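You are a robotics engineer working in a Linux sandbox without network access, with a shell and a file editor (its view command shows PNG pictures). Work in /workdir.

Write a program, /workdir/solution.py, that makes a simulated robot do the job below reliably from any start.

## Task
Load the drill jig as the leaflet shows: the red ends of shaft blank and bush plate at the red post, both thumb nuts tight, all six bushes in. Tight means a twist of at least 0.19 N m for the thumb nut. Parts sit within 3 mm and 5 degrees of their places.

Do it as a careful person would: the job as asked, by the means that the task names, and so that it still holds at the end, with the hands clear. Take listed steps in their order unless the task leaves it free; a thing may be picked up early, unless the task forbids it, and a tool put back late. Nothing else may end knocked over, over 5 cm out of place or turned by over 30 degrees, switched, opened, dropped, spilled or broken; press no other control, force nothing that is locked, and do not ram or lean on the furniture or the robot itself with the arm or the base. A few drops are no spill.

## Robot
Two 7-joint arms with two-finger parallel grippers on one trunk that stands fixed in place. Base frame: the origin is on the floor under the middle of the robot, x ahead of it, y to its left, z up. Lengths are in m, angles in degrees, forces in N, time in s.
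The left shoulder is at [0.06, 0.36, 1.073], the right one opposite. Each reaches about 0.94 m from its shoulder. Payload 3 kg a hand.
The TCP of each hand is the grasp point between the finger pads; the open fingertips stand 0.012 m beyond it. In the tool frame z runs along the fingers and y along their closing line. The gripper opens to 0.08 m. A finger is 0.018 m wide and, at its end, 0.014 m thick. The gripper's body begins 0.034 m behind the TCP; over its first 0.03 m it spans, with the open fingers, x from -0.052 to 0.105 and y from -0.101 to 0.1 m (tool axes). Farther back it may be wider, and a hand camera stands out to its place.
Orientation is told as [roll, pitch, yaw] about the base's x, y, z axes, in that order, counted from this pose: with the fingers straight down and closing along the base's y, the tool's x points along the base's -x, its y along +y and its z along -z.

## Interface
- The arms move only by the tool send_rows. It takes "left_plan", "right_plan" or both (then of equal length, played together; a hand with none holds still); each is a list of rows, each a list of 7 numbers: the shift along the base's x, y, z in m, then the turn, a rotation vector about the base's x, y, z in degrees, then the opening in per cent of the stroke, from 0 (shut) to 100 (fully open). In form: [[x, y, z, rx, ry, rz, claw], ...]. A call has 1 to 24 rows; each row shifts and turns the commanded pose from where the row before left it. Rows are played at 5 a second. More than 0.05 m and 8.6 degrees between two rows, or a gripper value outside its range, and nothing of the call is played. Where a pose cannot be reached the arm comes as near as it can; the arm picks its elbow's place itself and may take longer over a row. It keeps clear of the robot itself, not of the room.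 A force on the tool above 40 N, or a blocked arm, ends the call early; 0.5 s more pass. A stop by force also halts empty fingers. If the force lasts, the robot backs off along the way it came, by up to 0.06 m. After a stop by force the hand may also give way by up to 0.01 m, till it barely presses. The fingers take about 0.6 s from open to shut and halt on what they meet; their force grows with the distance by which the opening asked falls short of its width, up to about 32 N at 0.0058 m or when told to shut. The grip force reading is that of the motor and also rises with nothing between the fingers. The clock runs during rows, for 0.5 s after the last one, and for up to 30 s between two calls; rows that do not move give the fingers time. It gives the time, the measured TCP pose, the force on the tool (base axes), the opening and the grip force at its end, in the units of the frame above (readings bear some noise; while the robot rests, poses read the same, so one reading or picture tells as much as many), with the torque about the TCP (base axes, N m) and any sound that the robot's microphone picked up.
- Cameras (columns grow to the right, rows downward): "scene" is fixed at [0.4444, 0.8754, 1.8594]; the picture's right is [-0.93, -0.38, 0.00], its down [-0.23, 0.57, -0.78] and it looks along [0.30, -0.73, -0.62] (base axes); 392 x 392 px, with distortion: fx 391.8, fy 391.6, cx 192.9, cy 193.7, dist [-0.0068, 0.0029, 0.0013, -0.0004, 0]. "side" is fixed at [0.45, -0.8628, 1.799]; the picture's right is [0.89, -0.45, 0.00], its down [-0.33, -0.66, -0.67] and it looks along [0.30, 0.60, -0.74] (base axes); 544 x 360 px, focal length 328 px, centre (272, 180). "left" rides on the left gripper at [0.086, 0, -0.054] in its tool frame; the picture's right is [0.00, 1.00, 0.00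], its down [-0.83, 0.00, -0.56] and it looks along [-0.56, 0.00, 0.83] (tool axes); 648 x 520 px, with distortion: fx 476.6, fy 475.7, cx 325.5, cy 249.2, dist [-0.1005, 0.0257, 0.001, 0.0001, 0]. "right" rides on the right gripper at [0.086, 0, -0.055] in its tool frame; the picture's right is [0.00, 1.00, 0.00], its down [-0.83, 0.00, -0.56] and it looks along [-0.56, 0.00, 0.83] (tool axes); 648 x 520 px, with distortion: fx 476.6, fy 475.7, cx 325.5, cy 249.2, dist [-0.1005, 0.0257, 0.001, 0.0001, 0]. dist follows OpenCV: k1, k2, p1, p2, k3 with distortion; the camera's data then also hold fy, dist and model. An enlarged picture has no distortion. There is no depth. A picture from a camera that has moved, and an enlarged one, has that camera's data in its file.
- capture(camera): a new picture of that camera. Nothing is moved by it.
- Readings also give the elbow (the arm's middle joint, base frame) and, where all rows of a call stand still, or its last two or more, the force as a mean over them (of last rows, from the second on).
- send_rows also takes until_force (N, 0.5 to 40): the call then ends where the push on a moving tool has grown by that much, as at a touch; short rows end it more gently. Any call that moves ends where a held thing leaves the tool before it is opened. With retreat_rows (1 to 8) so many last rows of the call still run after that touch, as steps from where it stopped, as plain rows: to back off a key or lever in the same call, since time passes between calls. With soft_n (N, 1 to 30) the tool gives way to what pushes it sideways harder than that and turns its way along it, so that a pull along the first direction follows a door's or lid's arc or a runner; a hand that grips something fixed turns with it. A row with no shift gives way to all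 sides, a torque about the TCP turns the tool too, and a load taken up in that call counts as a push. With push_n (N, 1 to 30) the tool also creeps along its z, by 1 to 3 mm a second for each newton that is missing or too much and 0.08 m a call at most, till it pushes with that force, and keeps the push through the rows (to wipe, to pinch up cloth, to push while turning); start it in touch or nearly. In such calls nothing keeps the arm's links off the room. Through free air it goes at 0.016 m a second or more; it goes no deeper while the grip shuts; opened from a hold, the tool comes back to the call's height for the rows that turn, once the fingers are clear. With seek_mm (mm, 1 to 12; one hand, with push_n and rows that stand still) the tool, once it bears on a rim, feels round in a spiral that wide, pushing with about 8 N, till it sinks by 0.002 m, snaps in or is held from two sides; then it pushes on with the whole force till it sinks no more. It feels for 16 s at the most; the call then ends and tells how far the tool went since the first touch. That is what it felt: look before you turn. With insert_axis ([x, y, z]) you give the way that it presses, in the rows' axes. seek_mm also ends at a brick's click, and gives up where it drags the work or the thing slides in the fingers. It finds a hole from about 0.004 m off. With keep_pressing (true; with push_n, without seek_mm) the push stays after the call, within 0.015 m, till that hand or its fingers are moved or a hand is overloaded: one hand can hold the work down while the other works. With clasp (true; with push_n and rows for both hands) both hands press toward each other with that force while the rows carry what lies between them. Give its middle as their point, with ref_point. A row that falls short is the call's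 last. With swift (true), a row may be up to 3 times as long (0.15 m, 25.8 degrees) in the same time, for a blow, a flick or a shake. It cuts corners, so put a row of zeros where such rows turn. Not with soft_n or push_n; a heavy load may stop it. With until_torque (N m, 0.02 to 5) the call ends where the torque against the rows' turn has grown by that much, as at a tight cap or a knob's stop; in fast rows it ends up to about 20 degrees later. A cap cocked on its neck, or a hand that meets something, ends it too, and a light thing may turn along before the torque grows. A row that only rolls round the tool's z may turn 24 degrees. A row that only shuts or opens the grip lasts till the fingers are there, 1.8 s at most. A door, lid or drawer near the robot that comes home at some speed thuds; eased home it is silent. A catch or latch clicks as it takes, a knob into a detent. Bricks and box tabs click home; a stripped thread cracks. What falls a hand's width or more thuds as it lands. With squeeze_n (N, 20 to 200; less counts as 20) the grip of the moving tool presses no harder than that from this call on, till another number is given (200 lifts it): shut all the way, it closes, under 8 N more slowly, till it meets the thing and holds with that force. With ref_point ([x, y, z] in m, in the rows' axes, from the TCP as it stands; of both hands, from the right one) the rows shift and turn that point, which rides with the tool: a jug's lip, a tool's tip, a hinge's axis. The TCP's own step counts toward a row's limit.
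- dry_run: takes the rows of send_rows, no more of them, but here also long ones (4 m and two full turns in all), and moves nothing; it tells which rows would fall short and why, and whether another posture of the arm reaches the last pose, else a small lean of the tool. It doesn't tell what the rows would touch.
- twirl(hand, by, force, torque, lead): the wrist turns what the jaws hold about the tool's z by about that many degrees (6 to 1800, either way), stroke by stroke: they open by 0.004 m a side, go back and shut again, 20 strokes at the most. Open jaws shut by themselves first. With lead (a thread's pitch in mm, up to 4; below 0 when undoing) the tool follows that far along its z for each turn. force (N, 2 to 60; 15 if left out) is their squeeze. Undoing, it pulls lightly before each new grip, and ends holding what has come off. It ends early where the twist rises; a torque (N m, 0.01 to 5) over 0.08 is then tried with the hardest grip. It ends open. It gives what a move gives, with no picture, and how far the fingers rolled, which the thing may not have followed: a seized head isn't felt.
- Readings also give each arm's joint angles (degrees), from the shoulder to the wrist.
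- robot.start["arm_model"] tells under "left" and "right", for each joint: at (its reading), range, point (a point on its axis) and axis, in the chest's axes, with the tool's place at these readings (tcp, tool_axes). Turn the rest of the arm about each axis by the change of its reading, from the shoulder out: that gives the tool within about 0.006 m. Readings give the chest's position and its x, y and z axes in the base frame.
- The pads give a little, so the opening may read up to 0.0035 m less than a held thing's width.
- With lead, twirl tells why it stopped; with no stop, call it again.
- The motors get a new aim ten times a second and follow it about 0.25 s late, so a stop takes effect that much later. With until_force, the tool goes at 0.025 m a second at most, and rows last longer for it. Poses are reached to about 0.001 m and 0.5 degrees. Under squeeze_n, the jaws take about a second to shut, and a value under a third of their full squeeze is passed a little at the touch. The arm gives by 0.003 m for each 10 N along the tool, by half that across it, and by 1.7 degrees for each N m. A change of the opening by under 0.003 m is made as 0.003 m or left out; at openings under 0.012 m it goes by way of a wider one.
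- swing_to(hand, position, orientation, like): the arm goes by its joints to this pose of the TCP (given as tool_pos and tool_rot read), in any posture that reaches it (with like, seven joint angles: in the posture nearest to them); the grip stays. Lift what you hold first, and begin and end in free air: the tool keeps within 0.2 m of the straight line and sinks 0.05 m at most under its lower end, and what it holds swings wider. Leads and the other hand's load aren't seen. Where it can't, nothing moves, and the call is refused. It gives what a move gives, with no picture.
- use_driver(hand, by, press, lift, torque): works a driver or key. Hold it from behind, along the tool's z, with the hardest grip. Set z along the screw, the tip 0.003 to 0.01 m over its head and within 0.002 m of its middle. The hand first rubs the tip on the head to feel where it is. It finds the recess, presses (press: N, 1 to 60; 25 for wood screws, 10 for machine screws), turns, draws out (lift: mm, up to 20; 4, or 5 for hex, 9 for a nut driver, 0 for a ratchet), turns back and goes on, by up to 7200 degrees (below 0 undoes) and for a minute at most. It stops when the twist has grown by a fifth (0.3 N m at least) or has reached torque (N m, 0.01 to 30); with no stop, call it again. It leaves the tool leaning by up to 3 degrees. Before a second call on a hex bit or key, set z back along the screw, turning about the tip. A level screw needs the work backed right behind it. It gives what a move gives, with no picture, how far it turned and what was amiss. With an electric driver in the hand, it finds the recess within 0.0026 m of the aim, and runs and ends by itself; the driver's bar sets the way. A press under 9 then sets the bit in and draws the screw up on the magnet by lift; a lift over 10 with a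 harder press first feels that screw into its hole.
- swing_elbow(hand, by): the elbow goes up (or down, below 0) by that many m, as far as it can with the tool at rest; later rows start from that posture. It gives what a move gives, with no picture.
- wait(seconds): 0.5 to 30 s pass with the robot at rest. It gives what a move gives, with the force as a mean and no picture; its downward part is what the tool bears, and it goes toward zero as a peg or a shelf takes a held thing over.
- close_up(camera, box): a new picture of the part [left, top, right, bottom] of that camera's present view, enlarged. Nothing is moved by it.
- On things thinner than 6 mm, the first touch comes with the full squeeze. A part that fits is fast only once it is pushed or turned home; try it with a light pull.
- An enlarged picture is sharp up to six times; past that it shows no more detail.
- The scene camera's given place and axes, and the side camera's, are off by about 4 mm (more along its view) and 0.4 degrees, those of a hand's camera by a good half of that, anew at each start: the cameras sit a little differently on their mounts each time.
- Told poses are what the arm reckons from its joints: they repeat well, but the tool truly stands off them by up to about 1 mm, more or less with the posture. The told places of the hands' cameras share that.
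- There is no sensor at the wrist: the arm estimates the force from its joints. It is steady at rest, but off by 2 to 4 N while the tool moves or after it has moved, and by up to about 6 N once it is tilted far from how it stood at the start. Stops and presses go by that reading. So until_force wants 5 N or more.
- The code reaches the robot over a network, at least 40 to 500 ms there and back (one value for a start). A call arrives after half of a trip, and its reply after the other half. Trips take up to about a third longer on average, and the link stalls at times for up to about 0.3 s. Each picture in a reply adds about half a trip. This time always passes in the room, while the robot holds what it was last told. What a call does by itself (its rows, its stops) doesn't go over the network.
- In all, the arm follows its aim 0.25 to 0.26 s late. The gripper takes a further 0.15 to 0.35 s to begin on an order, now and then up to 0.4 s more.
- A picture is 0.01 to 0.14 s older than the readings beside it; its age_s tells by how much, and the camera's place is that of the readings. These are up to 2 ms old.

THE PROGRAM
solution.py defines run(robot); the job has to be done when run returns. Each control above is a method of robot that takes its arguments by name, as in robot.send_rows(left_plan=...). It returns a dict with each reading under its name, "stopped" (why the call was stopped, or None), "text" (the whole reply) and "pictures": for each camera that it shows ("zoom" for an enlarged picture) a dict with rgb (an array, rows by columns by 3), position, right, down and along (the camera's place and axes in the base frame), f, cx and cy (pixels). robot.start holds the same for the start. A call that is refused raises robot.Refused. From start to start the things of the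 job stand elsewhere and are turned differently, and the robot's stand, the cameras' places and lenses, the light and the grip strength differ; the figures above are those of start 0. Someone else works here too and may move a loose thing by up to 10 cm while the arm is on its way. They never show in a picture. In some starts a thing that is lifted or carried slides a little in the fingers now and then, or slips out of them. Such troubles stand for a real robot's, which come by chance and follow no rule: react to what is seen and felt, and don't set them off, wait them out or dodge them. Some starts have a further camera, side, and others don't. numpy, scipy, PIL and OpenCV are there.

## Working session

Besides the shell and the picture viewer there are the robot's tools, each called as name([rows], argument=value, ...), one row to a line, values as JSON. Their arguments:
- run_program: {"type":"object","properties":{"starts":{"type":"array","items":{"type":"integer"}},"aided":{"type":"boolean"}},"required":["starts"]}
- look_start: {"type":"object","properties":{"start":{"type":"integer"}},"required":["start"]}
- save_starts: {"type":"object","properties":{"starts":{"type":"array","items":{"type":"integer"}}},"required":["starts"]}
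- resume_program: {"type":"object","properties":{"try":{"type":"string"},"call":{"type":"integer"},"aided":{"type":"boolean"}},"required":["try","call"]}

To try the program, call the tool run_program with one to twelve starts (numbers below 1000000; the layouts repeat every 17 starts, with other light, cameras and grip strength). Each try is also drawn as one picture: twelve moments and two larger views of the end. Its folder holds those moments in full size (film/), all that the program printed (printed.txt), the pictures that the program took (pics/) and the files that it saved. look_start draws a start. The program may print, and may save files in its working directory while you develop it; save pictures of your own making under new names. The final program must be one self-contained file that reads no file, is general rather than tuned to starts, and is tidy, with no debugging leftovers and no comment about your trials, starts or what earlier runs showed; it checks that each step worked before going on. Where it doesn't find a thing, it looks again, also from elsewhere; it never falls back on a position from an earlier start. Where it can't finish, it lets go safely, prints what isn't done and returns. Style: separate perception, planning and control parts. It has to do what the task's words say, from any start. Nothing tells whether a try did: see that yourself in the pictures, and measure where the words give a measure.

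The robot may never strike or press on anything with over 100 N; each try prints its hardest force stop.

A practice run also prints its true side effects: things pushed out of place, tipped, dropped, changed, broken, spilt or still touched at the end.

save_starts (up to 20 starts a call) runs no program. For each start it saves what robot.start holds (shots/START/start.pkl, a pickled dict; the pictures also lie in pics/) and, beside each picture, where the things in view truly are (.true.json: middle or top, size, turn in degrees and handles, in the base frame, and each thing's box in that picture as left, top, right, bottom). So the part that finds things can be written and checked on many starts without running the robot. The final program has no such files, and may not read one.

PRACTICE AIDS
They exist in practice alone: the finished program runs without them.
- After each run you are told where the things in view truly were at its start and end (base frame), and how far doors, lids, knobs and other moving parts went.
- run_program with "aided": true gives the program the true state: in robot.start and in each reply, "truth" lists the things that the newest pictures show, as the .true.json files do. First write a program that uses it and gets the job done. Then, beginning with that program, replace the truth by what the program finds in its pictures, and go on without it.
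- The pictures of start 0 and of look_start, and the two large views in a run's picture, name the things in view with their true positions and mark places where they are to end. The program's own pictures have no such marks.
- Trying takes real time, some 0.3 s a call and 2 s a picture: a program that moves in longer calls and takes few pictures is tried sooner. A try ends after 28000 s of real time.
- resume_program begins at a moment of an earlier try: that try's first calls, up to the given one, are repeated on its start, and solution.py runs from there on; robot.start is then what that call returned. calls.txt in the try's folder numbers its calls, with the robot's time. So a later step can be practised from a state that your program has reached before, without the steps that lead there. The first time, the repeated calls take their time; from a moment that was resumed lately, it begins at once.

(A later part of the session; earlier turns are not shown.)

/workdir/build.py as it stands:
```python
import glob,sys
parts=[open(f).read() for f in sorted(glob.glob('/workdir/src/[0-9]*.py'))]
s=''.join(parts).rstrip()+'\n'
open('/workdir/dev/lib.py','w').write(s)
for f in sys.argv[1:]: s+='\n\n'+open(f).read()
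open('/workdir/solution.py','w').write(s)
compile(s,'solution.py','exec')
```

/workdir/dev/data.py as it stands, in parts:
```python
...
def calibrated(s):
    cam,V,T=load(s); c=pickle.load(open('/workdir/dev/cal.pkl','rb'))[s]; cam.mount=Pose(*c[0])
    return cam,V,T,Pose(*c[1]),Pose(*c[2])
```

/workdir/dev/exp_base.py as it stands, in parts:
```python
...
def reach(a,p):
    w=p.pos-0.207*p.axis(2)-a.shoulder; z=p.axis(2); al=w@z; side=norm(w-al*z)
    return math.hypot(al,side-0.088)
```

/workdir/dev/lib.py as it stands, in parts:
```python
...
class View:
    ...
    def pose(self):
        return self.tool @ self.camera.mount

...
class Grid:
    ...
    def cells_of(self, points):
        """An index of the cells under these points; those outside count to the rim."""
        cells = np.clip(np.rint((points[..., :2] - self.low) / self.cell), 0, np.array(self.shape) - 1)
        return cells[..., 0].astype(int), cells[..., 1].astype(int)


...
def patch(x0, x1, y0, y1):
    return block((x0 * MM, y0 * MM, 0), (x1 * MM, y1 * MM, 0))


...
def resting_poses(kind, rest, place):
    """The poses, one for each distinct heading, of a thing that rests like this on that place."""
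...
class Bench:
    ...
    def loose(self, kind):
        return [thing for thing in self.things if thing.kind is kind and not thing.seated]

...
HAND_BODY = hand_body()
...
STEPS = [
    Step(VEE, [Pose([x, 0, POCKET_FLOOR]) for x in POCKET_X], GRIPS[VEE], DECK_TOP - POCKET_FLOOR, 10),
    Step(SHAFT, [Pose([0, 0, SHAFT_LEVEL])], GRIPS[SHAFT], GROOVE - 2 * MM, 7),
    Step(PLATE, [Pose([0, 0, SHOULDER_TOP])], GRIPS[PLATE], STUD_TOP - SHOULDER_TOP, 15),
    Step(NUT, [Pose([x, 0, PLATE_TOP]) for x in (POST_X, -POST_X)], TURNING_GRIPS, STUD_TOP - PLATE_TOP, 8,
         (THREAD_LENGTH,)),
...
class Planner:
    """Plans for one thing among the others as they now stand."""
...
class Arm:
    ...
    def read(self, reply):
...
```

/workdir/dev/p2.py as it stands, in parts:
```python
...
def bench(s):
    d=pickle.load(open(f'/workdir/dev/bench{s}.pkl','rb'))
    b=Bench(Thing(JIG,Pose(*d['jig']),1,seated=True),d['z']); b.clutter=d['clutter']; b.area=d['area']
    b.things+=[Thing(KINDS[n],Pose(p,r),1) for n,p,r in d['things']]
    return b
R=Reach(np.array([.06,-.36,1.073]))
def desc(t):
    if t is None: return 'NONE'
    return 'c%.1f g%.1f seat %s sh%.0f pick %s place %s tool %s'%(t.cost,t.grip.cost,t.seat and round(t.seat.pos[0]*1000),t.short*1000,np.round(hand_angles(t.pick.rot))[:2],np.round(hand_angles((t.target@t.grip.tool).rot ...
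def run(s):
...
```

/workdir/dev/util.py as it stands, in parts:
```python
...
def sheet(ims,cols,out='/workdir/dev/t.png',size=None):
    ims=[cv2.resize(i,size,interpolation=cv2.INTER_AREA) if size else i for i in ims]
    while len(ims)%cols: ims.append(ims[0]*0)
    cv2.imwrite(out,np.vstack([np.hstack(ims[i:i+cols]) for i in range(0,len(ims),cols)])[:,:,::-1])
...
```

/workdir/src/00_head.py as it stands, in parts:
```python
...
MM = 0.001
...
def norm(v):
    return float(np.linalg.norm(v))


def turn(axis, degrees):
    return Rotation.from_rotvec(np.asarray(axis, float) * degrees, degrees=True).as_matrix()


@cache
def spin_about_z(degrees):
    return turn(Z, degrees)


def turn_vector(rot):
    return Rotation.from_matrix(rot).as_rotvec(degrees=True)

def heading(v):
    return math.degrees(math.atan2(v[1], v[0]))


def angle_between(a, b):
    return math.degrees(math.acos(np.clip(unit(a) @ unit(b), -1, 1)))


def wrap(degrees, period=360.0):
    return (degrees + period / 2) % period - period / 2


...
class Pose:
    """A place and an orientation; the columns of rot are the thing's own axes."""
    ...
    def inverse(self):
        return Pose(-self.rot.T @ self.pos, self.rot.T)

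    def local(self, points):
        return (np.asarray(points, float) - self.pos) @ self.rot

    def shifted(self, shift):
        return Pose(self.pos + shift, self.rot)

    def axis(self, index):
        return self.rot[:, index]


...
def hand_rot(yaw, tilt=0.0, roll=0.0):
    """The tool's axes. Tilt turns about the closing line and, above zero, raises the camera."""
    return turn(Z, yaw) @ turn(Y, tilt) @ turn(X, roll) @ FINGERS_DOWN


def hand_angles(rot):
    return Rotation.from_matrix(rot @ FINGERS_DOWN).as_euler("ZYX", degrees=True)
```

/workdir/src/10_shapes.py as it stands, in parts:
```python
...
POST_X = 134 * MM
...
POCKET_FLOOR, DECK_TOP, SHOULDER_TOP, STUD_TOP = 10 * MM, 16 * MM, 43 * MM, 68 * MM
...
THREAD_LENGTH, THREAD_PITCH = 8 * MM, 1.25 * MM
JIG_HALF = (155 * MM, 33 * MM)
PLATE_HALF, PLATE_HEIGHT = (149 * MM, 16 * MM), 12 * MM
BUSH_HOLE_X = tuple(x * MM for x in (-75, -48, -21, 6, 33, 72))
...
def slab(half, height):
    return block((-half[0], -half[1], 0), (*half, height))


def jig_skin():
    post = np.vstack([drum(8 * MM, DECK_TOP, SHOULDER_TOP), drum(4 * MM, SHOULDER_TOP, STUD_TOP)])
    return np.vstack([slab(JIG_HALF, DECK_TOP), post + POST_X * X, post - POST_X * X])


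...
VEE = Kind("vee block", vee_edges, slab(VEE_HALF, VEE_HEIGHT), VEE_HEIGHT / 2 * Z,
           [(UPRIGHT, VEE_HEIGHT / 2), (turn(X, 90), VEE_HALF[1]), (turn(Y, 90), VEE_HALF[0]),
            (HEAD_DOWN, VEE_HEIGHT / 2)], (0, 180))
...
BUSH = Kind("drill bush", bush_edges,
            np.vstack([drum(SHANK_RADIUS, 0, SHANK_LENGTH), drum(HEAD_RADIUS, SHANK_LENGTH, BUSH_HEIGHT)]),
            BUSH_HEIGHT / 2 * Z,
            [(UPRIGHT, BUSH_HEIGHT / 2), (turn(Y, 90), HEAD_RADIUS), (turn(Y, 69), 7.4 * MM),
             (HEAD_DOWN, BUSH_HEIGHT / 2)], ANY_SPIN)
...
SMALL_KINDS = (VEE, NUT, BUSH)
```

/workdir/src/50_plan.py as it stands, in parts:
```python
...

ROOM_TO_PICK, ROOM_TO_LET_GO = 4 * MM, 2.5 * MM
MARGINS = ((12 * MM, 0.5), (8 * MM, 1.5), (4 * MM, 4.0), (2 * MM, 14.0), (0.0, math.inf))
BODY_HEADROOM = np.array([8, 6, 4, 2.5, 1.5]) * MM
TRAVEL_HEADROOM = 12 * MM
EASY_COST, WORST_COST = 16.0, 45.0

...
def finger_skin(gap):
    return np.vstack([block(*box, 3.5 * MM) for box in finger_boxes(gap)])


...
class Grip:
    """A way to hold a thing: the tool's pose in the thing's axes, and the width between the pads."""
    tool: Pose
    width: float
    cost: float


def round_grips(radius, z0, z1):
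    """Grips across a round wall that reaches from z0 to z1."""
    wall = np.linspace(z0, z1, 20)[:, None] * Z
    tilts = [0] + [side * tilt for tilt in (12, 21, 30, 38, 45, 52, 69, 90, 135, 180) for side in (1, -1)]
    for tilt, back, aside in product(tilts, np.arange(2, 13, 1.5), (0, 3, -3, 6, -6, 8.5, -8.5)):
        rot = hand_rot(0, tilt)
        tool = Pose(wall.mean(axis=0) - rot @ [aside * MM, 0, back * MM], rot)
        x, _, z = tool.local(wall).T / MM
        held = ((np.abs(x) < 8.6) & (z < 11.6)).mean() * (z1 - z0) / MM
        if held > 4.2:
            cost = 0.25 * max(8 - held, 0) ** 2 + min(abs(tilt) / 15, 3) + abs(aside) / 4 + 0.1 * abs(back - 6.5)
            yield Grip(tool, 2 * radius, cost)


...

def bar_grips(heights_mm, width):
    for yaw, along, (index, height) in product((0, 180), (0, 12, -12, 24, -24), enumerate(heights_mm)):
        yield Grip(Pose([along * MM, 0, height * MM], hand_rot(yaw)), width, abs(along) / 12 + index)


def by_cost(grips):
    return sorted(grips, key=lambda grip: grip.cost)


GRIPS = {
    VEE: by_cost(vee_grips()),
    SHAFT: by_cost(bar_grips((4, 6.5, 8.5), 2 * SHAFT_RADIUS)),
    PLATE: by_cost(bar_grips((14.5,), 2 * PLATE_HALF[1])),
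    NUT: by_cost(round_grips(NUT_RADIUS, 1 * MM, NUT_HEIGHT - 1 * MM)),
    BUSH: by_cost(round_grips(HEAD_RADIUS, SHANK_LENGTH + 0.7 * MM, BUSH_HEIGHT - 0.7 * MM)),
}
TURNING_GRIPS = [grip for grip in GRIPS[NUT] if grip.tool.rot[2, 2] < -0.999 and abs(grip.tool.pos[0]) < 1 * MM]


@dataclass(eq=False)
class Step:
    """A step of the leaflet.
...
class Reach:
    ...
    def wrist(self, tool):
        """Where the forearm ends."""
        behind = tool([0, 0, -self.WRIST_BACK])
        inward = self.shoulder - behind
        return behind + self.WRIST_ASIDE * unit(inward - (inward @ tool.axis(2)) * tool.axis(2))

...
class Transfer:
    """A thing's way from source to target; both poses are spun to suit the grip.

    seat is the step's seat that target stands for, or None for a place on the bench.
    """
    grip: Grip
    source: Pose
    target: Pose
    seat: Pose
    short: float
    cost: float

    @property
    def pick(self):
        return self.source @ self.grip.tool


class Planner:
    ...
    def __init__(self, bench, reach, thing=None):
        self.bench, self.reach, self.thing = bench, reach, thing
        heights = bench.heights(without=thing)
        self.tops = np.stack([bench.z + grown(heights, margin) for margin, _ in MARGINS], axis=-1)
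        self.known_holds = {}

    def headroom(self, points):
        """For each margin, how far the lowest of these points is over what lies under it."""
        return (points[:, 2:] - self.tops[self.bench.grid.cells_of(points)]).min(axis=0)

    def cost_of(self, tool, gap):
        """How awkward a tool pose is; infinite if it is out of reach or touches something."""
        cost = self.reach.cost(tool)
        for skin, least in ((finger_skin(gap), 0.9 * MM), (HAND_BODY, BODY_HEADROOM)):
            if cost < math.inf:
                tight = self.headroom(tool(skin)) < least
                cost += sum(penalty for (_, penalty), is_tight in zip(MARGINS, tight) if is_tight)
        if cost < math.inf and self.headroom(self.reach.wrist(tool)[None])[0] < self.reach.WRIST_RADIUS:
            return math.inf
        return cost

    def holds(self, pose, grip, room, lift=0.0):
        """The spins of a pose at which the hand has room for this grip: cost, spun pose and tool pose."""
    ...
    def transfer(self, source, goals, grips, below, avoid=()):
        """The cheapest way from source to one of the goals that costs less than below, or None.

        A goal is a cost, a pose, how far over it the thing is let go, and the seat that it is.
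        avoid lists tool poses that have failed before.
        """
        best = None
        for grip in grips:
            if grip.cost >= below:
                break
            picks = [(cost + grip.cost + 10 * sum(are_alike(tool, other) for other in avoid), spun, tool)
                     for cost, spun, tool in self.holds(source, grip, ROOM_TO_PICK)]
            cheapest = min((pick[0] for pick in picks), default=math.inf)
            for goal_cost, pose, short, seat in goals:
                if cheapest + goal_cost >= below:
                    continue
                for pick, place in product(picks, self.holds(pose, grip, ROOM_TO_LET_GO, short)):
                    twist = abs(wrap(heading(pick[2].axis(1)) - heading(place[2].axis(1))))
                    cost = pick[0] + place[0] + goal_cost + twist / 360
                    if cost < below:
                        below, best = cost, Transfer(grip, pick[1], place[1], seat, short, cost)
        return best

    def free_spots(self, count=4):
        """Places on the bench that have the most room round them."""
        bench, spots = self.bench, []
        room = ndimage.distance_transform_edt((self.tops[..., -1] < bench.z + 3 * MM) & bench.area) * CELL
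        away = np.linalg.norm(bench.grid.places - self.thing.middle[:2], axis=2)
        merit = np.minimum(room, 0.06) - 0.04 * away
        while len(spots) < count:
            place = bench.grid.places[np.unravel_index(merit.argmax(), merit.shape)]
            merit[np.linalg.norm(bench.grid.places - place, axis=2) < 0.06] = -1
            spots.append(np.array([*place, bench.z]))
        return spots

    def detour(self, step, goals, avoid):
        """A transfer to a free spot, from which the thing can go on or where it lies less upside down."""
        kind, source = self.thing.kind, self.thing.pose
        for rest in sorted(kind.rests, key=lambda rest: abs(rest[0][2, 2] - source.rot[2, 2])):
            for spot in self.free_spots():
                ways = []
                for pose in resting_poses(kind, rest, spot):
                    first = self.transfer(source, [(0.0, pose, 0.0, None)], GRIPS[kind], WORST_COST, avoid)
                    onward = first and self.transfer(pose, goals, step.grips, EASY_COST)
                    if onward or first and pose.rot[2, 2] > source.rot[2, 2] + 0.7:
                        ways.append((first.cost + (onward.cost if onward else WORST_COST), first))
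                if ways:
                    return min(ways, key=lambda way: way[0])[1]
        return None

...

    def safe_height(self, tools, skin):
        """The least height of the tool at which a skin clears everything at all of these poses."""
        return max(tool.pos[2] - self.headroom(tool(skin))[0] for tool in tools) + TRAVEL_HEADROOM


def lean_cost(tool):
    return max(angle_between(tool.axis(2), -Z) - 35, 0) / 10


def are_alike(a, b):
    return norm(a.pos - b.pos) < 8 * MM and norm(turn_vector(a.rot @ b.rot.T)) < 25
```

```bash
cd /workdir && python3 - <<'EOF'
p='src/50_plan.py'; s=open(p).read()
s=s.replace("ROOM_TO_PICK, ROOM_TO_LET_GO = 4 * MM, 2.5 * MM","ROOMS_TO_PICK, ROOM_TO_LET_GO = ((4 * MM, 0.0), (2 * MM, 2.5)), 2.2 * MM")
s=s.replace("for tilt in (12, 21, 30, 38, 45, 52, 69, 90, 135, 180)","for tilt in (6, 12, 21, 30, 38, 45, 52, 69, 90, 135, 180)")
s=s.replace('''def bar_grips(heights_mm, width):
    for yaw, along, (index, height) in product((0, 180), (0, 12, -12, 24, -24), enumerate(heights_mm)):
        yield Grip(Pose([along * MM, 0, height * MM], hand_rot(yaw)), width, abs(along) / 12 + index)
''','''def bar_grips(heights_mm, width):
    for yaw, along, (index, height) in product((0, 180), (0, 12, -12, 24, -24), enumerate(heights_mm)):
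        yield Grip(Pose([along * MM, 0, height * MM], hand_rot(yaw)), width, abs(along) / 12 + index ** 2)


def pinches(thing):
    """Grips on two corners of a small thing, from any side: enough to lift it out of a tight place."""
    skin = thing.pose(thing.kind.skin)
    for yaw, tilt, aside in product(range(0, 360, 8), (0, 12, -12, 24, -24, 36, -36), (0, 3, -3)):
        rot = hand_rot(yaw, tilt)
        across = skin @ rot[:, 1]
        ends = np.array([skin[across * side > (across * side).max() - 0.2 * MM].mean(axis=0) for side in (1, -1)])
        tips = finger_skin(0) @ rot.T
        tip_middle = ends.mean(axis=0) + aside * MM * np.cross(rot[:, 1], Z)
        tool = Pose(tip_middle - 7 * MM * rot[:, 2], rot)
        tool.pos[2] = max(tool.pos[2], skin[:, 2].min() + 1.6 * MM - tips[:, 2].min())
        x, _, z = tool.local(ends).T / MM
        skew = angle_between(ends[0] - ends[1], rot[:, 1])
        if np.all(np.abs(x) < 8) and np.all(z < 10.5):
            yield Grip(thing.pose.inverse() @ tool, np.ptp(across), 5 + skew / 10 + abs(tilt) / 15 + abs(aside) / 4)
''')
s=s.replace("bar_grips((14.5,), 2","bar_grips((14.5, 17, 20), 2")
s=s.replace('''    short: float
    cost: float
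''','''    room: float
    short: float
    cost: float
''')
s=s.replace('''            picks = [(cost + grip.cost + 10 * sum(are_alike(tool, other) for other in avoid), spun, tool)
                     for cost, spun, tool in self.holds(source, grip, ROOM_TO_PICK)]
''','''            picks = [(cost + more + grip.cost + 10 * sum(are_alike(tool, other) for other in avoid), spun, tool, room)
                     for room, more in ROOMS_TO_PICK if grip.cost + more < below
                     for cost, spun, tool in self.holds(source, grip, room)]
            picks = sorted(picks, key=lambda pick: pick[0])[:12]
''')
s=s.replace("Transfer(grip, pick[1], place[1], seat, short, cost)","Transfer(grip, pick[1], place[1], seat, pick[3], short, cost)")
s=s.replace('''        kind, source = self.thing.kind, self.thing.pose
''','''        kind, source = self.thing.kind, self.thing.pose
        if kind not in SMALL_KINDS:
            return None
        grips = by_cost(GRIPS[kind] + list(pinches(self.thing) if kind is BUSH and not self.thing.upright else []))
''')
s=s.replace("[(0.0, pose, 0.0, None)], GRIPS[kind], WORST_COST","[(0.0, pose, 0.0, None)], grips, WORST_COST")
open(p,'w').write(s)
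EOF
python3 build.py; cd dev; sed -i "s/sh%.0f pick/room%.0f sh%.0f pick/; s/,t.short\*1000,/,t.room*1000,t.short*1000,/" p2.py; (timeout 550 python3 p2.py 12 17 18 19 20 21 22 23 24 >a.txt 2>&1 & timeout 550 python3 p2.py 12 25 26 27 28 29 30 31 32 33 > b.txt 2>&1; wait); cat a.txt b.txt
```

```text
17 drill bush  at [ 75. 127.  11.] up 1.00 c21.8 g1.3 seat -75 room4 sh0 pick [-180.    6.] place [180.   6.] tool [ 1.  24.4] 8.8s
18 drill bush  at [-32. 174.   8.] up 0.36 c20.5 g8.4 seat None room4 sh0 pick [96.  0.] place [142.   0.] tool [-7.2 12.4] 12.3s
18 drill bush  at [-94. 128.   8.] up 0.36 c6.9 g4.5 seat -75 room4 sh2 pick [120.  39.] place [120. -30.] tool [-5.5 24.5] 4.7s
18 drill bush  at [ 60. 294.  11.] up 1.00 c11.6 g5.4 seat 6 room4 sh0 pick [170.  12.] place [100.  12.] tool [-3.6 27. ] 7.5s
18 drill bush  at [ 40. 187.  10.] up 1.00 c6.0 g1.3 seat -48 room4 sh0 pick [20. -6.] place [90. -6.] tool [-1.  24.4] 7.6s
19 drill bush  at [ 37. 302.  10.] up 1.00 c6.2 g0.2 seat -75 room4 sh0 pick [-20.   0.] place [-20.   0.] tool [ 0. 23.] 8.7s
19 drill bush  at [ 37. 175.  10.] up 1.00 c6.4 g2.1 seat 6 room4 sh0 pick [20. -6.] place [20. -6.] tool [ 2.  24.8] 6.9s
20 vee block   at [61. 12. 16.] up 1.00 c21.9 g10.7 seat 54 room2 sh0 pick [ 64. -15.] place [  0. -15.] tool [-0.  30.1] 0.9s
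20 drill bush  at [ 24. 246.   7.] up 0.00 c7.3 g7.0 seat None room4 sh0 pick [16.  0.] place [140.   0.] tool [-7.  13.8] 9.6s
20 drill bush  at [-94. 128.   9.] up 0.00 c12.1 g5.5 seat -75 room4 sh4 pick [120.  38.] place [ 60. -52.] tool [-8.7 21.8] 2.9s
20 drill bush  at [ 30. 175.   8.] up 0.00 NONE 2.2s
20 drill bush  at [ 72. 286.  11.] up 1.00 c7.2 g3.5 seat 33 room4 sh0 pick [-180.    6.] place [-180.    6.] tool [ 1.1 25.9] 6.9s
21 vee block   at [  74. -137.   16.] up 1.00 c22.5 g7.4 seat -62 room2 sh0 pick [38. -5.] place [-0. -5.] tool [-0.  31.5] 1.5s
21 drill bush  at [-80. 274.   8.] up 0.00 c3.2 g3.0 seat None room4 sh0 pick [91.  0.] place [150.   0.] tool [-6.5 15. ] 14.0s
21 drill bush  at [-134.  136.    9.] up 0.00 c11.7 g5.5 seat -75 room4 sh4 pick [150.  38.] place [ 60. -52.] tool [-8.7 21.8] 3.0s
21 drill bush  at [-49. 168.   8.] up 0.36 c15.2 g8.0 seat None room4 sh0 pick [104.  12.] place [19. 12.] tool [-7.9 13.5] 14.1s
21 drill bush  at [-92. 128.   8.] up 0.36 c7.2 g4.5 seat -21 room4 sh2 pick [180.  39.] place [150. -30.] tool [-5.5 24.5] 4.6s
21 drill bush  at [  7. 340.  11.] up 1.00 c7.1 g2.3 seat 72 room4 sh2 pick [ 60. -21.] place [ 60. -21.] tool [-3.4 23.9] 6.3s
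22 drill bush  at [  6. 303.  12.] up 1.00 c3.7 g2.8 seat 6 room4 sh0 pick [40. -6.] place [80. -6.] tool [-7.  23.8] 5.7s
22 drill bush  at [67. 69. 11.] up 1.00 c5.3 g2.8 seat 33 room4 sh0 pick [-180.    6.] place [110.   6.] tool [-5.  25.1] 5.2s
22 drill bush  at [ 47. 321.  11.] up 1.00 c21.4 g0.9 seat 72 room4 sh0 pick [-20.   0.] place [-70.   0.] tool [-3. 23.] 22.7s
23 vee block   at [ 75. -72.  16.] up 1.00 c13.1 g10.4 seat 54 room4 sh0 pick [-11. -20.] place [ 90. -20.] tool [-10.5  29.3] 0.3s
23 drill bush  at [-32. 335.  11.] up 1.00 c4.9 g2.1 seat -48 room4 sh0 pick [-140.    6.] place [90.  6.] tool [-2.  24.8] 5.1s
24 drill bush  at [ 43. 286.  10.] up 1.00 c6.2 g2.1 seat 72 room4 sh0 pick [160.   6.] place [160.   6.] tool [ 4.  24.1] 8.9s
25 drill bush  at [-25. 169.  11.] up 1.00 c25.4 g2.1 seat -21 room2 sh0 pick [90.  6.] place [90.  6.] tool [ 4.  24.1] 8.9s
25 drill bush  at [ 10. 172.  11.] up 1.00 c21.3 g6.2 seat 33 room2 sh2 pick [120.  45.] place [120.  45.] tool [ 5.7 24.9] 9.3s
26 drill bush  at [ 40. 303.  11.] up 1.00 c4.8 g2.8 seat -75 room4 sh0 pick [160.   6.] place [160.   6.] tool [-5.  25.1] 7.4s
28 drill bush  at [ 73. 325.  11.] up 1.00 c15.2 g4.7 seat -21 room4 sh0 pick [170.  12.] place [170.  12.] tool [ 5.2 25.1] 5.5s
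29 drill bush  at [ 71. 154.  11.] up 1.00 c11.0 g4.3 seat -48 room4 sh0 pick [180.   6.] place [90.  6.] tool [-1.8 26.3] 8.3s
29 drill bush  at [  8. 233.  11.] up 1.00 c19.7 g9.0 seat -21 room4 sh0 pick [170.  45.] place [90. 45.] tool [ 1.8 28.8] 7.8s
30 drill bush  at [ 18. 203.   8.] up 0.36 c11.9 g7.6 seat None room4 sh0 pick [16. 12.] place [136.  12.] tool [-5.9 18.8] 13.6s
30 drill bush  at [-92. 128.   8.] up 0.36 c6.9 g4.5 seat -75 room4 sh2 pick [120.  39.] place [120. -30.] tool [-5.5 24.5] 5.3s
30 drill bush  at [ 38. 340.  11.] up 1.00 c34.3 g7.0 seat -21 room4 sh0 pick [-130.   52.] place [-170.   52.] tool [ 5.  26.5] 10.8s
30 drill bush  at [-33. 168.  11.] up 1.00 c6.2 g3.8 seat 6 room4 sh0 pick [110.  21.] place [90. 21.] tool [-2.2 26. ] 6.3s
31 drill bush  at [-89. 165.   8.] up 0.00 c8.7 g7.8 seat None room4 sh0 pick [112.   0.] place [-11.   0.] tool [-7.  16.6] 11.3s
31 drill bush  at [-94. 128.   9.] up 0.00 c11.7 g5.5 seat -75 room4 sh4 pick [150.  38.] place [ 60. -52.] tool [-8.7 21.8] 3.1s
31 drill bush  at [  0. 175.   8.] up 0.00 NONE 2.0s
31 drill bush  at [ 36. 309.  12.] up 1.00 c10.0 g1.7 seat -21 room4 sh0 pick [-20.   0.] place [-20.   0.] tool [ 3.  24.5] 12.7s
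32 drill bush  at [ 39. 333.  11.] up 1.00 NONE 11.3s
32 drill bush  at [ 45. 292.  11.] up 1.00 c7.4 g3.2 seat -48 room4 sh0 pick [160.  12.] place [100.  12.] tool [-3.9 25.5] 10.7s
32 drill bush  at [-39. 157.  11.] up 1.00 c6.5 g4.4 seat -21 room4 sh0 pick [140.  30.] place [90. 30.] tool [-0.4 26.2] 6.8s
33 vee block   at [  60. -197.   15.] up 1.00 c12.6 g9.4 seat 54 room4 sh0 pick [136.  15.] place [180.  15.] tool [ 0.  31.4] 0.3s
33 drill bush  at [ 33. 321.  11.] up 1.00 c28.8 g3.1 seat -21 room4 sh4 pick [-140.   38.] place [-170.   38.] tool [ 5.8 22.5] 11.7s
```

```bash
cd /workdir/dev && cat > p3.py <<'EOF'
from p2 import *
def loaded(s,n=4):
    b=bench(s)
    for step in STEPS[:n]:
        for th,seat in zip(b.loose(step.kind),step.seats): th.pose=b.jig.pose@seat; th.seated=True
    return b
for a in sys.argv[1:]:
    s,x,y,n=map(int,a.split(',')); b=loaded(s,n); J=b.jig.pose
    th=min(b.loose(BUSH),key=lambda t:norm((t.middle-J.pos)[:2]-np.array([x,y])*MM))
    P=Planner(b,R,th); out=[]
    print(a,'J',J.pos,'axis',th.pose.axis(2),'mid',(th.middle-J.pos)*1000)
    for g in (GRIPS[BUSH] if th.upright else list(pinches(th))):
        for spin in BUSH.spins if th.upright else [0]:
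            tool=Pose(th.pose.pos,th.pose.rot@spin_about_z(spin))@g.tool
            if abs(tool.rot[2,1])<.08 and tool.rot[2,2]<-.55:
                r=[]
                for skin in (finger_skin(g.width+.004),HAND_BODY):
                    p=tool(skin); h=p[:,2]-P.tops[b.grid.cells_of(p)][:,-1]; i=h.argmin(); r.append((h[i]*1000,skin[i]*1000,(p[i]-J.pos)*1000))
                out.append((min(r[0][0],r[1][0]),hand_angles(tool.rot),g,r,R.cost(tool)))
    out.sort(key=lambda o:-o[0]); seen=set()
    for o in out:
        key=tuple(np.round(o[1][:2]))
        if key in seen: continue
        seen.add(key); print('  %.1f'%o[0],np.round(o[1][:2]),'g%.1f r%.1f'%(o[2].cost,o[4]),*[f'{r[0]:.1f} {np.round(r[1])}@{np.round(r[2])}' for r in o[3]])
        if len(seen)>5: break
EOF
python3 p3.py 20,30,175,4 20,30,175,2 31,0,175,4 31,0,175,2 32,39,333,4
cat > v15.py <<'EOF'
from util import *; import data
ims=[]
for s,idx in ((20,(7,8)),(31,(7,8)),(32,(8,9))):
    cam,V,T,J,P=data.calibrated(s)
    ims+=[V[i].lens['rgb'] for i in idx]
sheet(ims,2)
EOF
python3 v15.py
```

```text
20,30,175,4 J [ 0.67 -0.28  0.8 ] axis [0.11 0.99 0.  ] mid [ 30.38 174.56   8.04]
  -10.1 [ 32. -12.] g7.3 r0.0 -4.6 [  9. -19.   2.]@[ 33. 155.  11.] -10.1 [ 20. -18. -34.]@[ 17. 146.  45.]
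  -11.8 [16. 12.] g7.4 r0.0 -11.8 [  3. -19.  12.]@[ 33. 156.   4.] -11.7 [ -25. -101.  -56.]@[95. 89. 65.]
  -13.0 [24.  0.] g5.1 r0.0 -13.0 [  9. -29.  12.]@[ 32. 145.   3.] 0.0 [ 21. -18. -40.]@[ 16. 150.  55.]
  -13.0 [8. 0.] g7.4 r0.0 -13.0 [  3. -28.  12.]@[ 32. 147.   3.] -5.5 [ 20. -36. -34.]@[ 17. 137.  50.]
  -13.0 [16.  0.] g5.9 r0.0 -13.0 [  6. -29.  12.]@[ 31. 146.   3.] -5.5 [ 20. -24. -34.]@[ 16. 146.  50.]
  -13.1 [ 0. 12.] g8.0 r0.0 -13.1 [ -3. -28.  12.]@[ 31. 147.   3.] -6.0 [-53. -16. -68.]@[ 96. 159.  71.]
20,30,175,2 J [ 0.67 -0.28  0.8 ] axis [0.11 0.99 0.  ] mid [ 30.38 174.56   8.04]
  -4.6 [ 32. -12.] g7.3 r0.0 -4.6 [  9. -19.   2.]@[ 33. 155.  11.] 12.8 [ 28. -18. -73.]@[  3. 138.  81.]
  -10.1 [ 40. -24.] g8.9 r0.0 -2.2 [  9. -16.  -1.]@[ 32. 157.  14.] -10.1 [ 25. -12. -56.]@[  1. 136.  58.]
  -11.1 [-152.   12.] g6.9 r0.6 -11.1 [-9. 19.  9.]@[ 33. 155.   5.] 5.6 [ 95.  -9. -49.]@[ 99. 222.  83.]
  -11.8 [16. 12.] g7.4 r0.0 -11.8 [  3. -19.  12.]@[ 33. 156.   4.] -11.7 [ -25. -101.  -56.]@[95. 89. 65.]
  -12.9 [0. 0.] g7.2 r0.0 -12.9 [ -3. -28.  12.]@[ 32. 147.   3.] 3.6 [ 25. -42. -56.]@[  4. 133.  72.]
  -13.0 [24.  0.] g5.1 r0.0 -13.0 [  9. -29.  12.]@[ 32. 145.   3.] 10.9 [ -28. -101.  -73.]@[96. 94. 88.]
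31,0,175,4 J [ 0.62 -0.28  0.8 ] axis [-0.01  1.    0.  ] mid [  0.4  174.9    8.31]
  -10.2 [-56. -12.] g9.1 r0.0 -10.2 [ -9. -28.  12.]@[-17. 154.   6.] -0.9 [-41. -16. -45.]@[  4. 144.  68.]
  -10.9 [128.  12.] g8.7 r0.0 -10.9 [ 6. 28. 12.]@[-17. 154.   5.] 18.0 [ 47.  13. -63.]@[  9. 145.  87.]
  -10.9 [-48. -12.] g8.3 r0.0 -10.9 [ -6. -28.  12.]@[-16. 153.   5.] -0.9 [-41. -16. -45.]@[  8. 145.  68.]
  -11.5 [136.  12.] g7.9 r0.0 -11.5 [ 3. 28. 12.]@[-17. 154.   4.] -1.5 [ 20.  30. -34.]@[-13. 148.  53.]
  -12.7 [56.  0.] g8.1 r0.0 -12.7 [  6. -28.  12.]@[ 20. 157.   3.] -5.3 [ -25. -101.  -56.]@[ 98. 141.  72.]
  -15.9 [-72. -36.] g9.6 r0.7 0.0 [  9. -11.  -5.]@[-13. 187.  15.] -15.9 [103. -13. -61.]@[-49. 291.   6.]
31,0,175,2 J [ 0.62 -0.28  0.8 ] axis [-0.01  1.    0.  ] mid [  0.4  174.9    8.31]
  -10.2 [-56. -12.] g9.1 r0.0 -10.2 [ -9. -28.  12.]@[-17. 154.   6.] 26.4 [-47. -16. -45.]@[  7. 139.  69.]
  -10.3 [128.  24.] g9.5 r0.0 -10.3 [ 0. 28. 12.]@[-17. 154.   6.] 20.9 [-53. -16. -45.]@[-26. 237.  36.]
  -10.3 [136.  24.] g7.9 r0.0 -10.3 [ 0. 28. 12.]@[-16. 153.   6.] 18.6 [-20. -95. -34.]@[ 43. 268.  40.]
  -10.3 [-48. -24.] g8.3 r0.0 -10.3 [  0. -28.  12.]@[-17. 155.   6.] 7.3 [ 95. -13. -49.]@[-81. 247.  23.]
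  -10.4 [128.  36.] g10.3 r0.0 -10.4 [-3. 28. 12.]@[-18. 155.   6.] 7.0 [-53. -16. -45.]@[-29. 240.  22.]
  -10.9 [128.  12.] g8.7 r0.0 -10.9 [ 6. 28. 12.]@[-17. 154.   5.] 29.8 [-20. -18. -34.]@[ -3. 210.  45.]
32,39,333,4 J [ 0.62 -0.28  0.8 ] axis [0. 0. 1.] mid [ 38.5  332.82  11.15]
  -1.2 [160.   0.] g4.6 r0.0 13.7 [10. 29. -8.]@[ 44. 300.  35.] -1.2 [ 95. -13. -49.]@[138. 311.  76.]
  -3.8 [-140.   52.] g6.2 r0.6 -3.8 [-10.  29.  -8.]@[ 40. 296.  18.] 5.9 [-53. -16. -45.]@[-32. 295.   7.]
  -4.9 [-20.   0.] g4.6 r0.0 13.7 [-10. -32.  -8.]@[ 43. 297.  35.] -4.9 [-53.  11. -45.]@[ 98. 323.  72.]
  -8.6 [160.   6.] g5.6 r0.0 14.5 [-9. 10. 12.]@[ 35. 324.  15.] -8.6 [-21. -42. -40.]@[ 36. 378.  66.]
  -8.6 [-20.  -6.] g5.6 r0.0 14.5 [ 9. 10. 12.]@[ 41. 342.  15.] -8.6 [ 21.  42. -40.]@[ 36. 378.  66.]
  -9.1 [-30. -12.] g5.4 r0.0 13.9 [ 9. 10. 12.]@[ 41. 343.  14.] -9.1 [ 22.  36. -46.]@[ 32. 378.  68.]
```

View /workdir/dev/t.png

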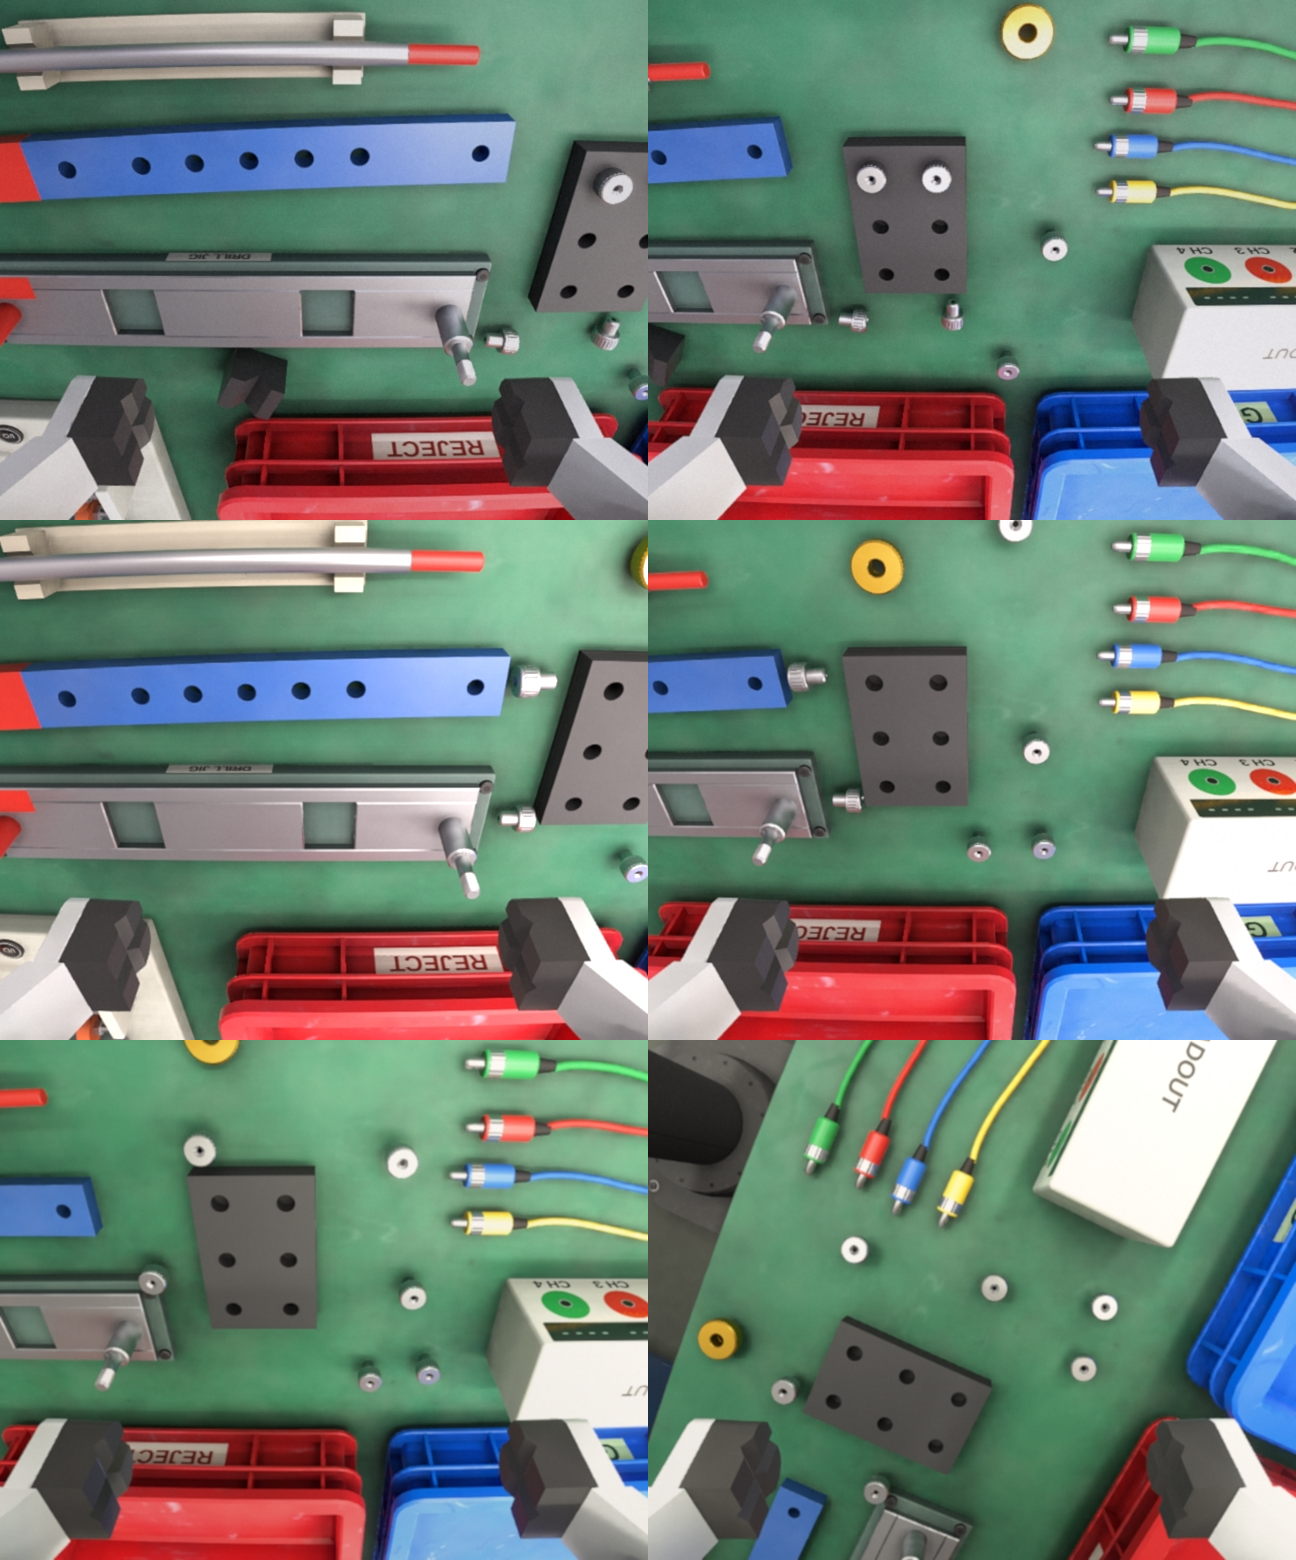

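```bash
cd /workdir && python3 - <<'EOF'
p='src/00_head.py'; s=open(p).read()
s=s.replace("    return Rotation.from_rotvec(np.asarray(axis, float) * degrees, degrees=True).as_matrix()","    return cv2.Rodrigues(np.asarray(axis, float) * math.radians(degrees))[0]")
s=s.replace('''@cache
def spin_about_z(degrees):
    return turn(Z, degrees)


''','')
open(p,'w').write(s)
p='src/10_shapes.py'; s=open(p).read()
s=s.replace("    return np.vstack([slab(JIG_HALF, DECK_TOP), post + POST_X * X, post - POST_X * X])",
"    base, deck = slab((155 * MM, 33 * MM), 12.5 * MM), slab((147 * MM, 30 * MM), DECK_TOP)\n    return np.vstack([base, deck, post + POST_X * X, post - POST_X * X])")
s=s.replace("JIG_HALF = (155 * MM, 33 * MM)\n","")
open(p,'w').write(s)

p='src/50_plan.py'; s=open(p).read()
s=s.replace('''    """A way to hold a thing: the tool's pose in the thing's axes, and the width between the pads."""
    tool: Pose
    width: float
    cost: float
''','''    """A way to hold a thing: the tool's pose in the thing's axes, and the width between the pads.

    With sweep, the tool stands that far off the thing's middle, and the fingers draw it in.
    A grip that isn't firm may let the thing swivel, and serves only to carry it to a free spot.
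    """
    tool: Pose
    width: float
    cost: float
    sweep: float = 0.0
    firm: bool = True

    def gap(self, room):
        return round(self.width + 2 * (self.sweep + room), 3)
''')
a=s.index('def pinches'); b=s.index('def by_cost')
s=s[:a]+'''def pinches(thing, count=25000):
    """Grips from any side on a light round thing: enough to lift it out of a tight place."""
    skin = thing.pose(thing.kind.skin)
    draws = np.random.default_rng(0).uniform(-1, 1, (count, 5))
    for yaw, tilt, aside, back, sweep in draws * [180, 42, 8 * MM, 6 * MM, 1]:
        rot, sweep = hand_rot(yaw, tilt), 20 * MM * sweep ** 3
        points = skin @ rot
        low, high = points[:, 1].min(), points[:, 1].max()
        patches = points[points[:, 1] < low + 0.15 * MM], points[points[:, 1] > high - 0.15 * MM]
        ends = [patch.mean(axis=0) for patch in patches]
        tcp = (ends[0] + ends[1]) / 2 + [aside, sweep, back - 8 * MM]
        inside = min(np.minimum(9 * MM - np.abs(x - tcp[0]), 12 * MM - (z - tcp[2])).max()
                     for x, _, z in map(np.transpose, patches))
        if inside > 1.5 * MM:
            cost = 4 + 0.4 * max(4 - inside / MM, 0) ** 2 + angle_between(ends[1] - ends[0], Y) / 8
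            cost += abs(tilt) / 15 + abs(sweep) / (3 * MM)
            yield Grip(thing.pose.inverse() @ Pose(rot @ tcp, rot), high - low, cost, abs(sweep), False)


'''+s[b:]
a=s.index('    def cost_of'); b=s.index('    def free_spots')
s=s[:a]+'''    def cost_of(self, tool, *gaps):
        """How awkward a tool pose is with these openings; infinite if it is out of reach or touches something."""
        cost = self.reach.cost(tool) + max(angle_between(tool.axis(2), -Z) - 35, 0) / 10
        for skins, least in ((map(finger_skin, gaps), 0.9 * MM), ([HAND_BODY], BODY_HEADROOM)):
            if cost < math.inf:
                tight = self.headroom(tool(np.vstack(list(skins)))) < least
                cost += sum(penalty for (_, penalty), is_tight in zip(MARGINS, tight) if is_tight)
        if cost < math.inf and self.headroom(self.reach.wrist(tool)[None])[0] < self.reach.WRIST_RADIUS:
            return math.inf
        return cost

    def holds(self, pose, grip, room, lift=0.0, spun=True):
        """The spins of a pose at which the hand has room for this grip: cost, spun pose and tool pose."""
        key = pose, grip, room, lift
        if key not in self.known_holds:
            self.known_holds[key] = []
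            gaps = [grip.gap(room)] + [grip.gap(-grip.sweep)] * bool(grip.sweep > 3 * MM)
            for spin in self.spins if spun else self.spins[:1]:
                tool = (pose @ spin @ grip.tool).shifted(lift * Z)
                if abs(tool.rot[2, 1]) < 0.08 and tool.rot[2, 2] < -0.55:
                    cost = self.cost_of(tool, *gaps)
                    self.known_holds[key] += [(cost, pose @ spin, tool)] * (cost < math.inf)
        return self.known_holds[key]

    def transfer(self, source, goals, grips, below, avoid=()):
        """The cheapest way from source to one of the goals that costs less than below, or None.

        A goal is a cost, a pose, how far over it the thing is let go, and the seat that it is.
        avoid lists tool poses that have failed before.
        """
        best, least = None, min((goal[0] for goal in goals), default=math.inf)
        for grip in grips:
            picks = [(grip.cost + more + cost + 10 * sum(are_alike(tool, other) for other in avoid), pose, tool, room)
                     for room, more in ROOMS_TO_PICK if grip.cost + more + least < below
                     for cost, pose, tool in self.holds(source, grip, room, spun=grip.firm)]
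            picks = sorted(picks, key=lambda pick: pick[0])[:12]
            for goal_cost, pose, short, seat in goals:
                if not picks or picks[0][0] + goal_cost >= below:
                    continue
                for pick, place in product(picks, self.holds(pose, grip, ROOM_TO_LET_GO, short)):
                    twist = abs(wrap(heading(pick[2].axis(1)) - heading(place[2].axis(1))))
                    cost = pick[0] + place[0] + goal_cost + twist / 360
                    if cost < below:
                        below, best = cost, Transfer(grip, pick[1], place[1], seat, pick[3], short, cost)
        return best

'''+s[b:]
s=s.replace("        self.known_holds = {}\n","        self.spins = [Pose(0 * Z, turn(Z, spin)) for spin in thing.kind.spins] if thing else []\n        self.known_holds = {}\n")
a=s.index('    def detour'); b=s.index('    def safe_height')
s=s[:a]+'''    def stopovers(self, step, goals, rests):
        """Goals on the bench from which the thing can go on, or where it lies less upside down than now."""
        found = []
        for spot, rest in product(self.free_spots(), rests):
            for pose in resting_poses(step.kind, rest, spot):
                onward = self.transfer(pose, goals, step.grips, EASY_COST)
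                if onward or pose.rot[2, 2] > self.thing.pose.rot[2, 2] + 0.3:
                    found.append((onward.cost if onward else EASY_COST, pose, 0.0, None))
        return sorted(found, key=lambda goal: goal[0])

    def next_move(self, step, seats, avoid=()):
        """The thing's way to one of the seats or, where that is too awkward, to a better place to start from."""
        kind, source = step.kind, self.thing.pose
        goals = [(0.3 * rank + (short - step.shorts[0]) / MM, self.bench.jig.pose @ seat, short, seat)
                 for rank, seat in enumerate(seats) for short in step.shorts]
        best = self.transfer(source, goals, step.grips, WORST_COST, avoid)
        rests = sorted(kind.rests, key=lambda rest: abs(rest[0][2, 2] - source.rot[2, 2]))
        for ways, with_pinches in ((rests[:1], False), (rests[:1], kind is not VEE), (rests[1:], False)):
            if kind not in SMALL_KINDS or best and best.cost < EASY_COST:
                break
            grips = by_cost(pinches(self.thing)) if with_pinches else GRIPS[kind]
            below = best.cost - DETOUR_COST * (best.seat is not None) if best else WORST_COST
            best = self.transfer(source, self.stopovers(step, goals[:6], ways), grips, below, avoid) or best
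        return best

'''+s[b:]
a=s.index('def lean_cost'); b=s.index('def are_alike')
s=s[:a]+s[b:]
s=s.replace("EASY_COST, WORST_COST = 16.0, 45.0","DETOUR_COST, EASY_COST, WORST_COST = 4.0, 17.0, 60.0")
s=s.replace("def free_spots(self, count=4)","def free_spots(self, count=2)")
open(p,'w').write(s)
EOF
python3 build.py; cd dev; sed -i "s/'c%.1f g%.1f seat/'c%.1f g%.1f sw%.0f seat/; s/t.grip.cost,t.seat and/t.grip.cost,t.grip.sweep*1000,t.seat and/" p2.py; (timeout 570 python3 p2.py 12 20 32 18 17 >a.txt 2>&1 & timeout 570 python3 p2.py 12 31 30 21 > b.txt 2>&1; wait); cat a.txt b.txt
```

```text
20 vee block   at [61. 12. 16.] up 1.00 c21.9 g10.7 sw0 seat 54 room2 sh0 pick [ 64. -15.] place [  0. -15.] tool [-0.  30.1] 23.2s
20 drill bush  at [ 24. 246.   7.] up 0.00 c19.9 g7.4 sw2 seat None room4 sh0 pick [15. -2.] place [139.  -2.] tool [-10.8  14.1] 100.8s
20 drill bush  at [-94. 128.   9.] up 0.00 c12.1 g5.5 sw0 seat -75 room4 sh4 pick [120.  38.] place [ 60. -52.] tool [-8.7 21.8] 3.6s
20 drill bush  at [ 30. 175.   8.] up 0.00 NONE 99.6s
20 drill bush  at [ 72. 286.  11.] up 1.00 c7.2 g3.5 sw0 seat 33 room4 sh0 pick [-180.    6.] place [-180.    6.] tool [ 1.1 25.9] 8.1s
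32 drill bush  at [ 39. 333.  11.] up 1.00 c33.6 g4.7 sw1 seat None room2 sh0 pick [155.   3.] place [155.   3.] tool [ 4.7 28.4] 95.7s
32 drill bush  at [-102.  128.   11.] up 1.00 c0.5 g0.2 sw0 seat -21 room4 sh0 pick [-30.   0.] place [-30.   0.] tool [ 0. 23.] 0.2s
18 drill bush  at [-32. 174.   8.] up 0.36 c23.5 g10.0 sw3 seat None room4 sh0 pick [91. 12.] place [137.  12.] tool [-8.1 14.8] 94.4s
18 drill bush  at [-94. 128.   8.] up 0.36 c6.9 g4.5 sw0 seat -75 room4 sh2 pick [120.  39.] place [120. -30.] tool [-5.5 24.5] 6.2s
18 drill bush  at [ 60. 294.  11.] up 1.00 c11.6 g5.4 sw0 seat 6 room4 sh0 pick [170.  12.] place [100.  12.] tool [-3.6 27. ] 9.4s
18 drill bush  at [ 40. 187.  10.] up 1.00 c5.8 g0.6 sw0 seat -48 room4 sh2 pick [20. -6.] place [90. -6.] tool [-0.8 23. ] 8.9s
17 drill bush  at [ 75. 127.  11.] up 1.00 c12.3 g6.1 sw2 seat None room4 sh0 pick [178.   2.] place [178.   2.] tool [-7.1 28. ] 34.5s
17 drill bush  at [-92. 122.  11.] up 1.00 c0.2 g0.2 sw0 seat -75 room4 sh0 pick [-40.   0.] place [-40.   0.] tool [ 0. 23.] 0.2s
17 drill bush  at [-13. 321.  11.] up 1.00 c2.7 g2.1 sw0 seat -48 room4 sh0 pick [40. -6.] place [90. -6.] tool [-4.  24.1] 5.4s
31 drill bush  at [-89. 165.   8.] up 0.00 c18.6 g6.0 sw0 seat None room4 sh0 pick [110.   1.] place [-43.   1.] tool [-7.3 14.7] 85.6s
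31 drill bush  at [-94. 128.   9.] up 0.00 c11.6 g5.5 sw0 seat -75 room4 sh4 pick [120.  38.] place [ 60. -52.] tool [-8.7 21.8] 3.8s
31 drill bush  at [  0. 175.   8.] up 0.00 c32.4 g11.9 sw2 seat None room4 sh0 pick [110.  37.] place [140.  37.] tool [-11.4  15.9] 99.1s
31 drill bush  at [-94. 128.   9.] up 0.00 c11.9 g5.5 sw0 seat -21 room4 sh4 pick [120.  38.] place [ 60. -52.] tool [-8.7 21.8] 3.5s
31 drill bush  at [ 36. 309.  12.] up 1.00 c10.3 g1.7 sw0 seat 33 room4 sh0 pick [-20.   0.] place [-20.   0.] tool [ 3.  24.5] 15.8s
30 drill bush  at [ 18. 203.   8.] up 0.36 c17.8 g8.1 sw0 seat None room4 sh0 pick [17.  0.] place [137.   0.] tool [-7.5 22.3] 97.3s
30 drill bush  at [-92. 128.   8.] up 0.36 c6.9 g4.5 sw0 seat -75 room4 sh2 pick [120.  39.] place [120. -30.] tool [-5.5 24.5] 5.8s
30 drill bush  at [ 38. 340.  11.] up 1.00 c30.1 g5.4 sw0 seat None room4 sh0 pick [-130.   45.] place [150.  45.] tool [11.  17.5] 111.4s
30 drill bush  at [-92. 128.  11.] up 1.00 c0.5 g0.2 sw0 seat -21 room4 sh0 pick [-30.   0.] place [-30.   0.] tool [ 0. 23.] 0.3s
21 vee block   at [  74. -137.   16.] up 1.00 c22.5 g7.4 sw0 seat -62 room2 sh0 pick [38. -5.] place [-0. -5.] tool [-0.  31.5] 31.2s
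21 drill bush  at [-80. 274.   8.] up 0.00 c14.9 g3.0 sw0 seat None room4 sh0 pick [91. -0.] place [150.   0.] tool [-6.5 15. ] 27.8s
21 drill bush  at [-134.  136.    9.] up 0.00 c11.7 g5.5 sw0 seat -75 room4 sh4 pick [150.  38.] place [ 60. -52.] tool [-8.7 21.8] 4.0s
```

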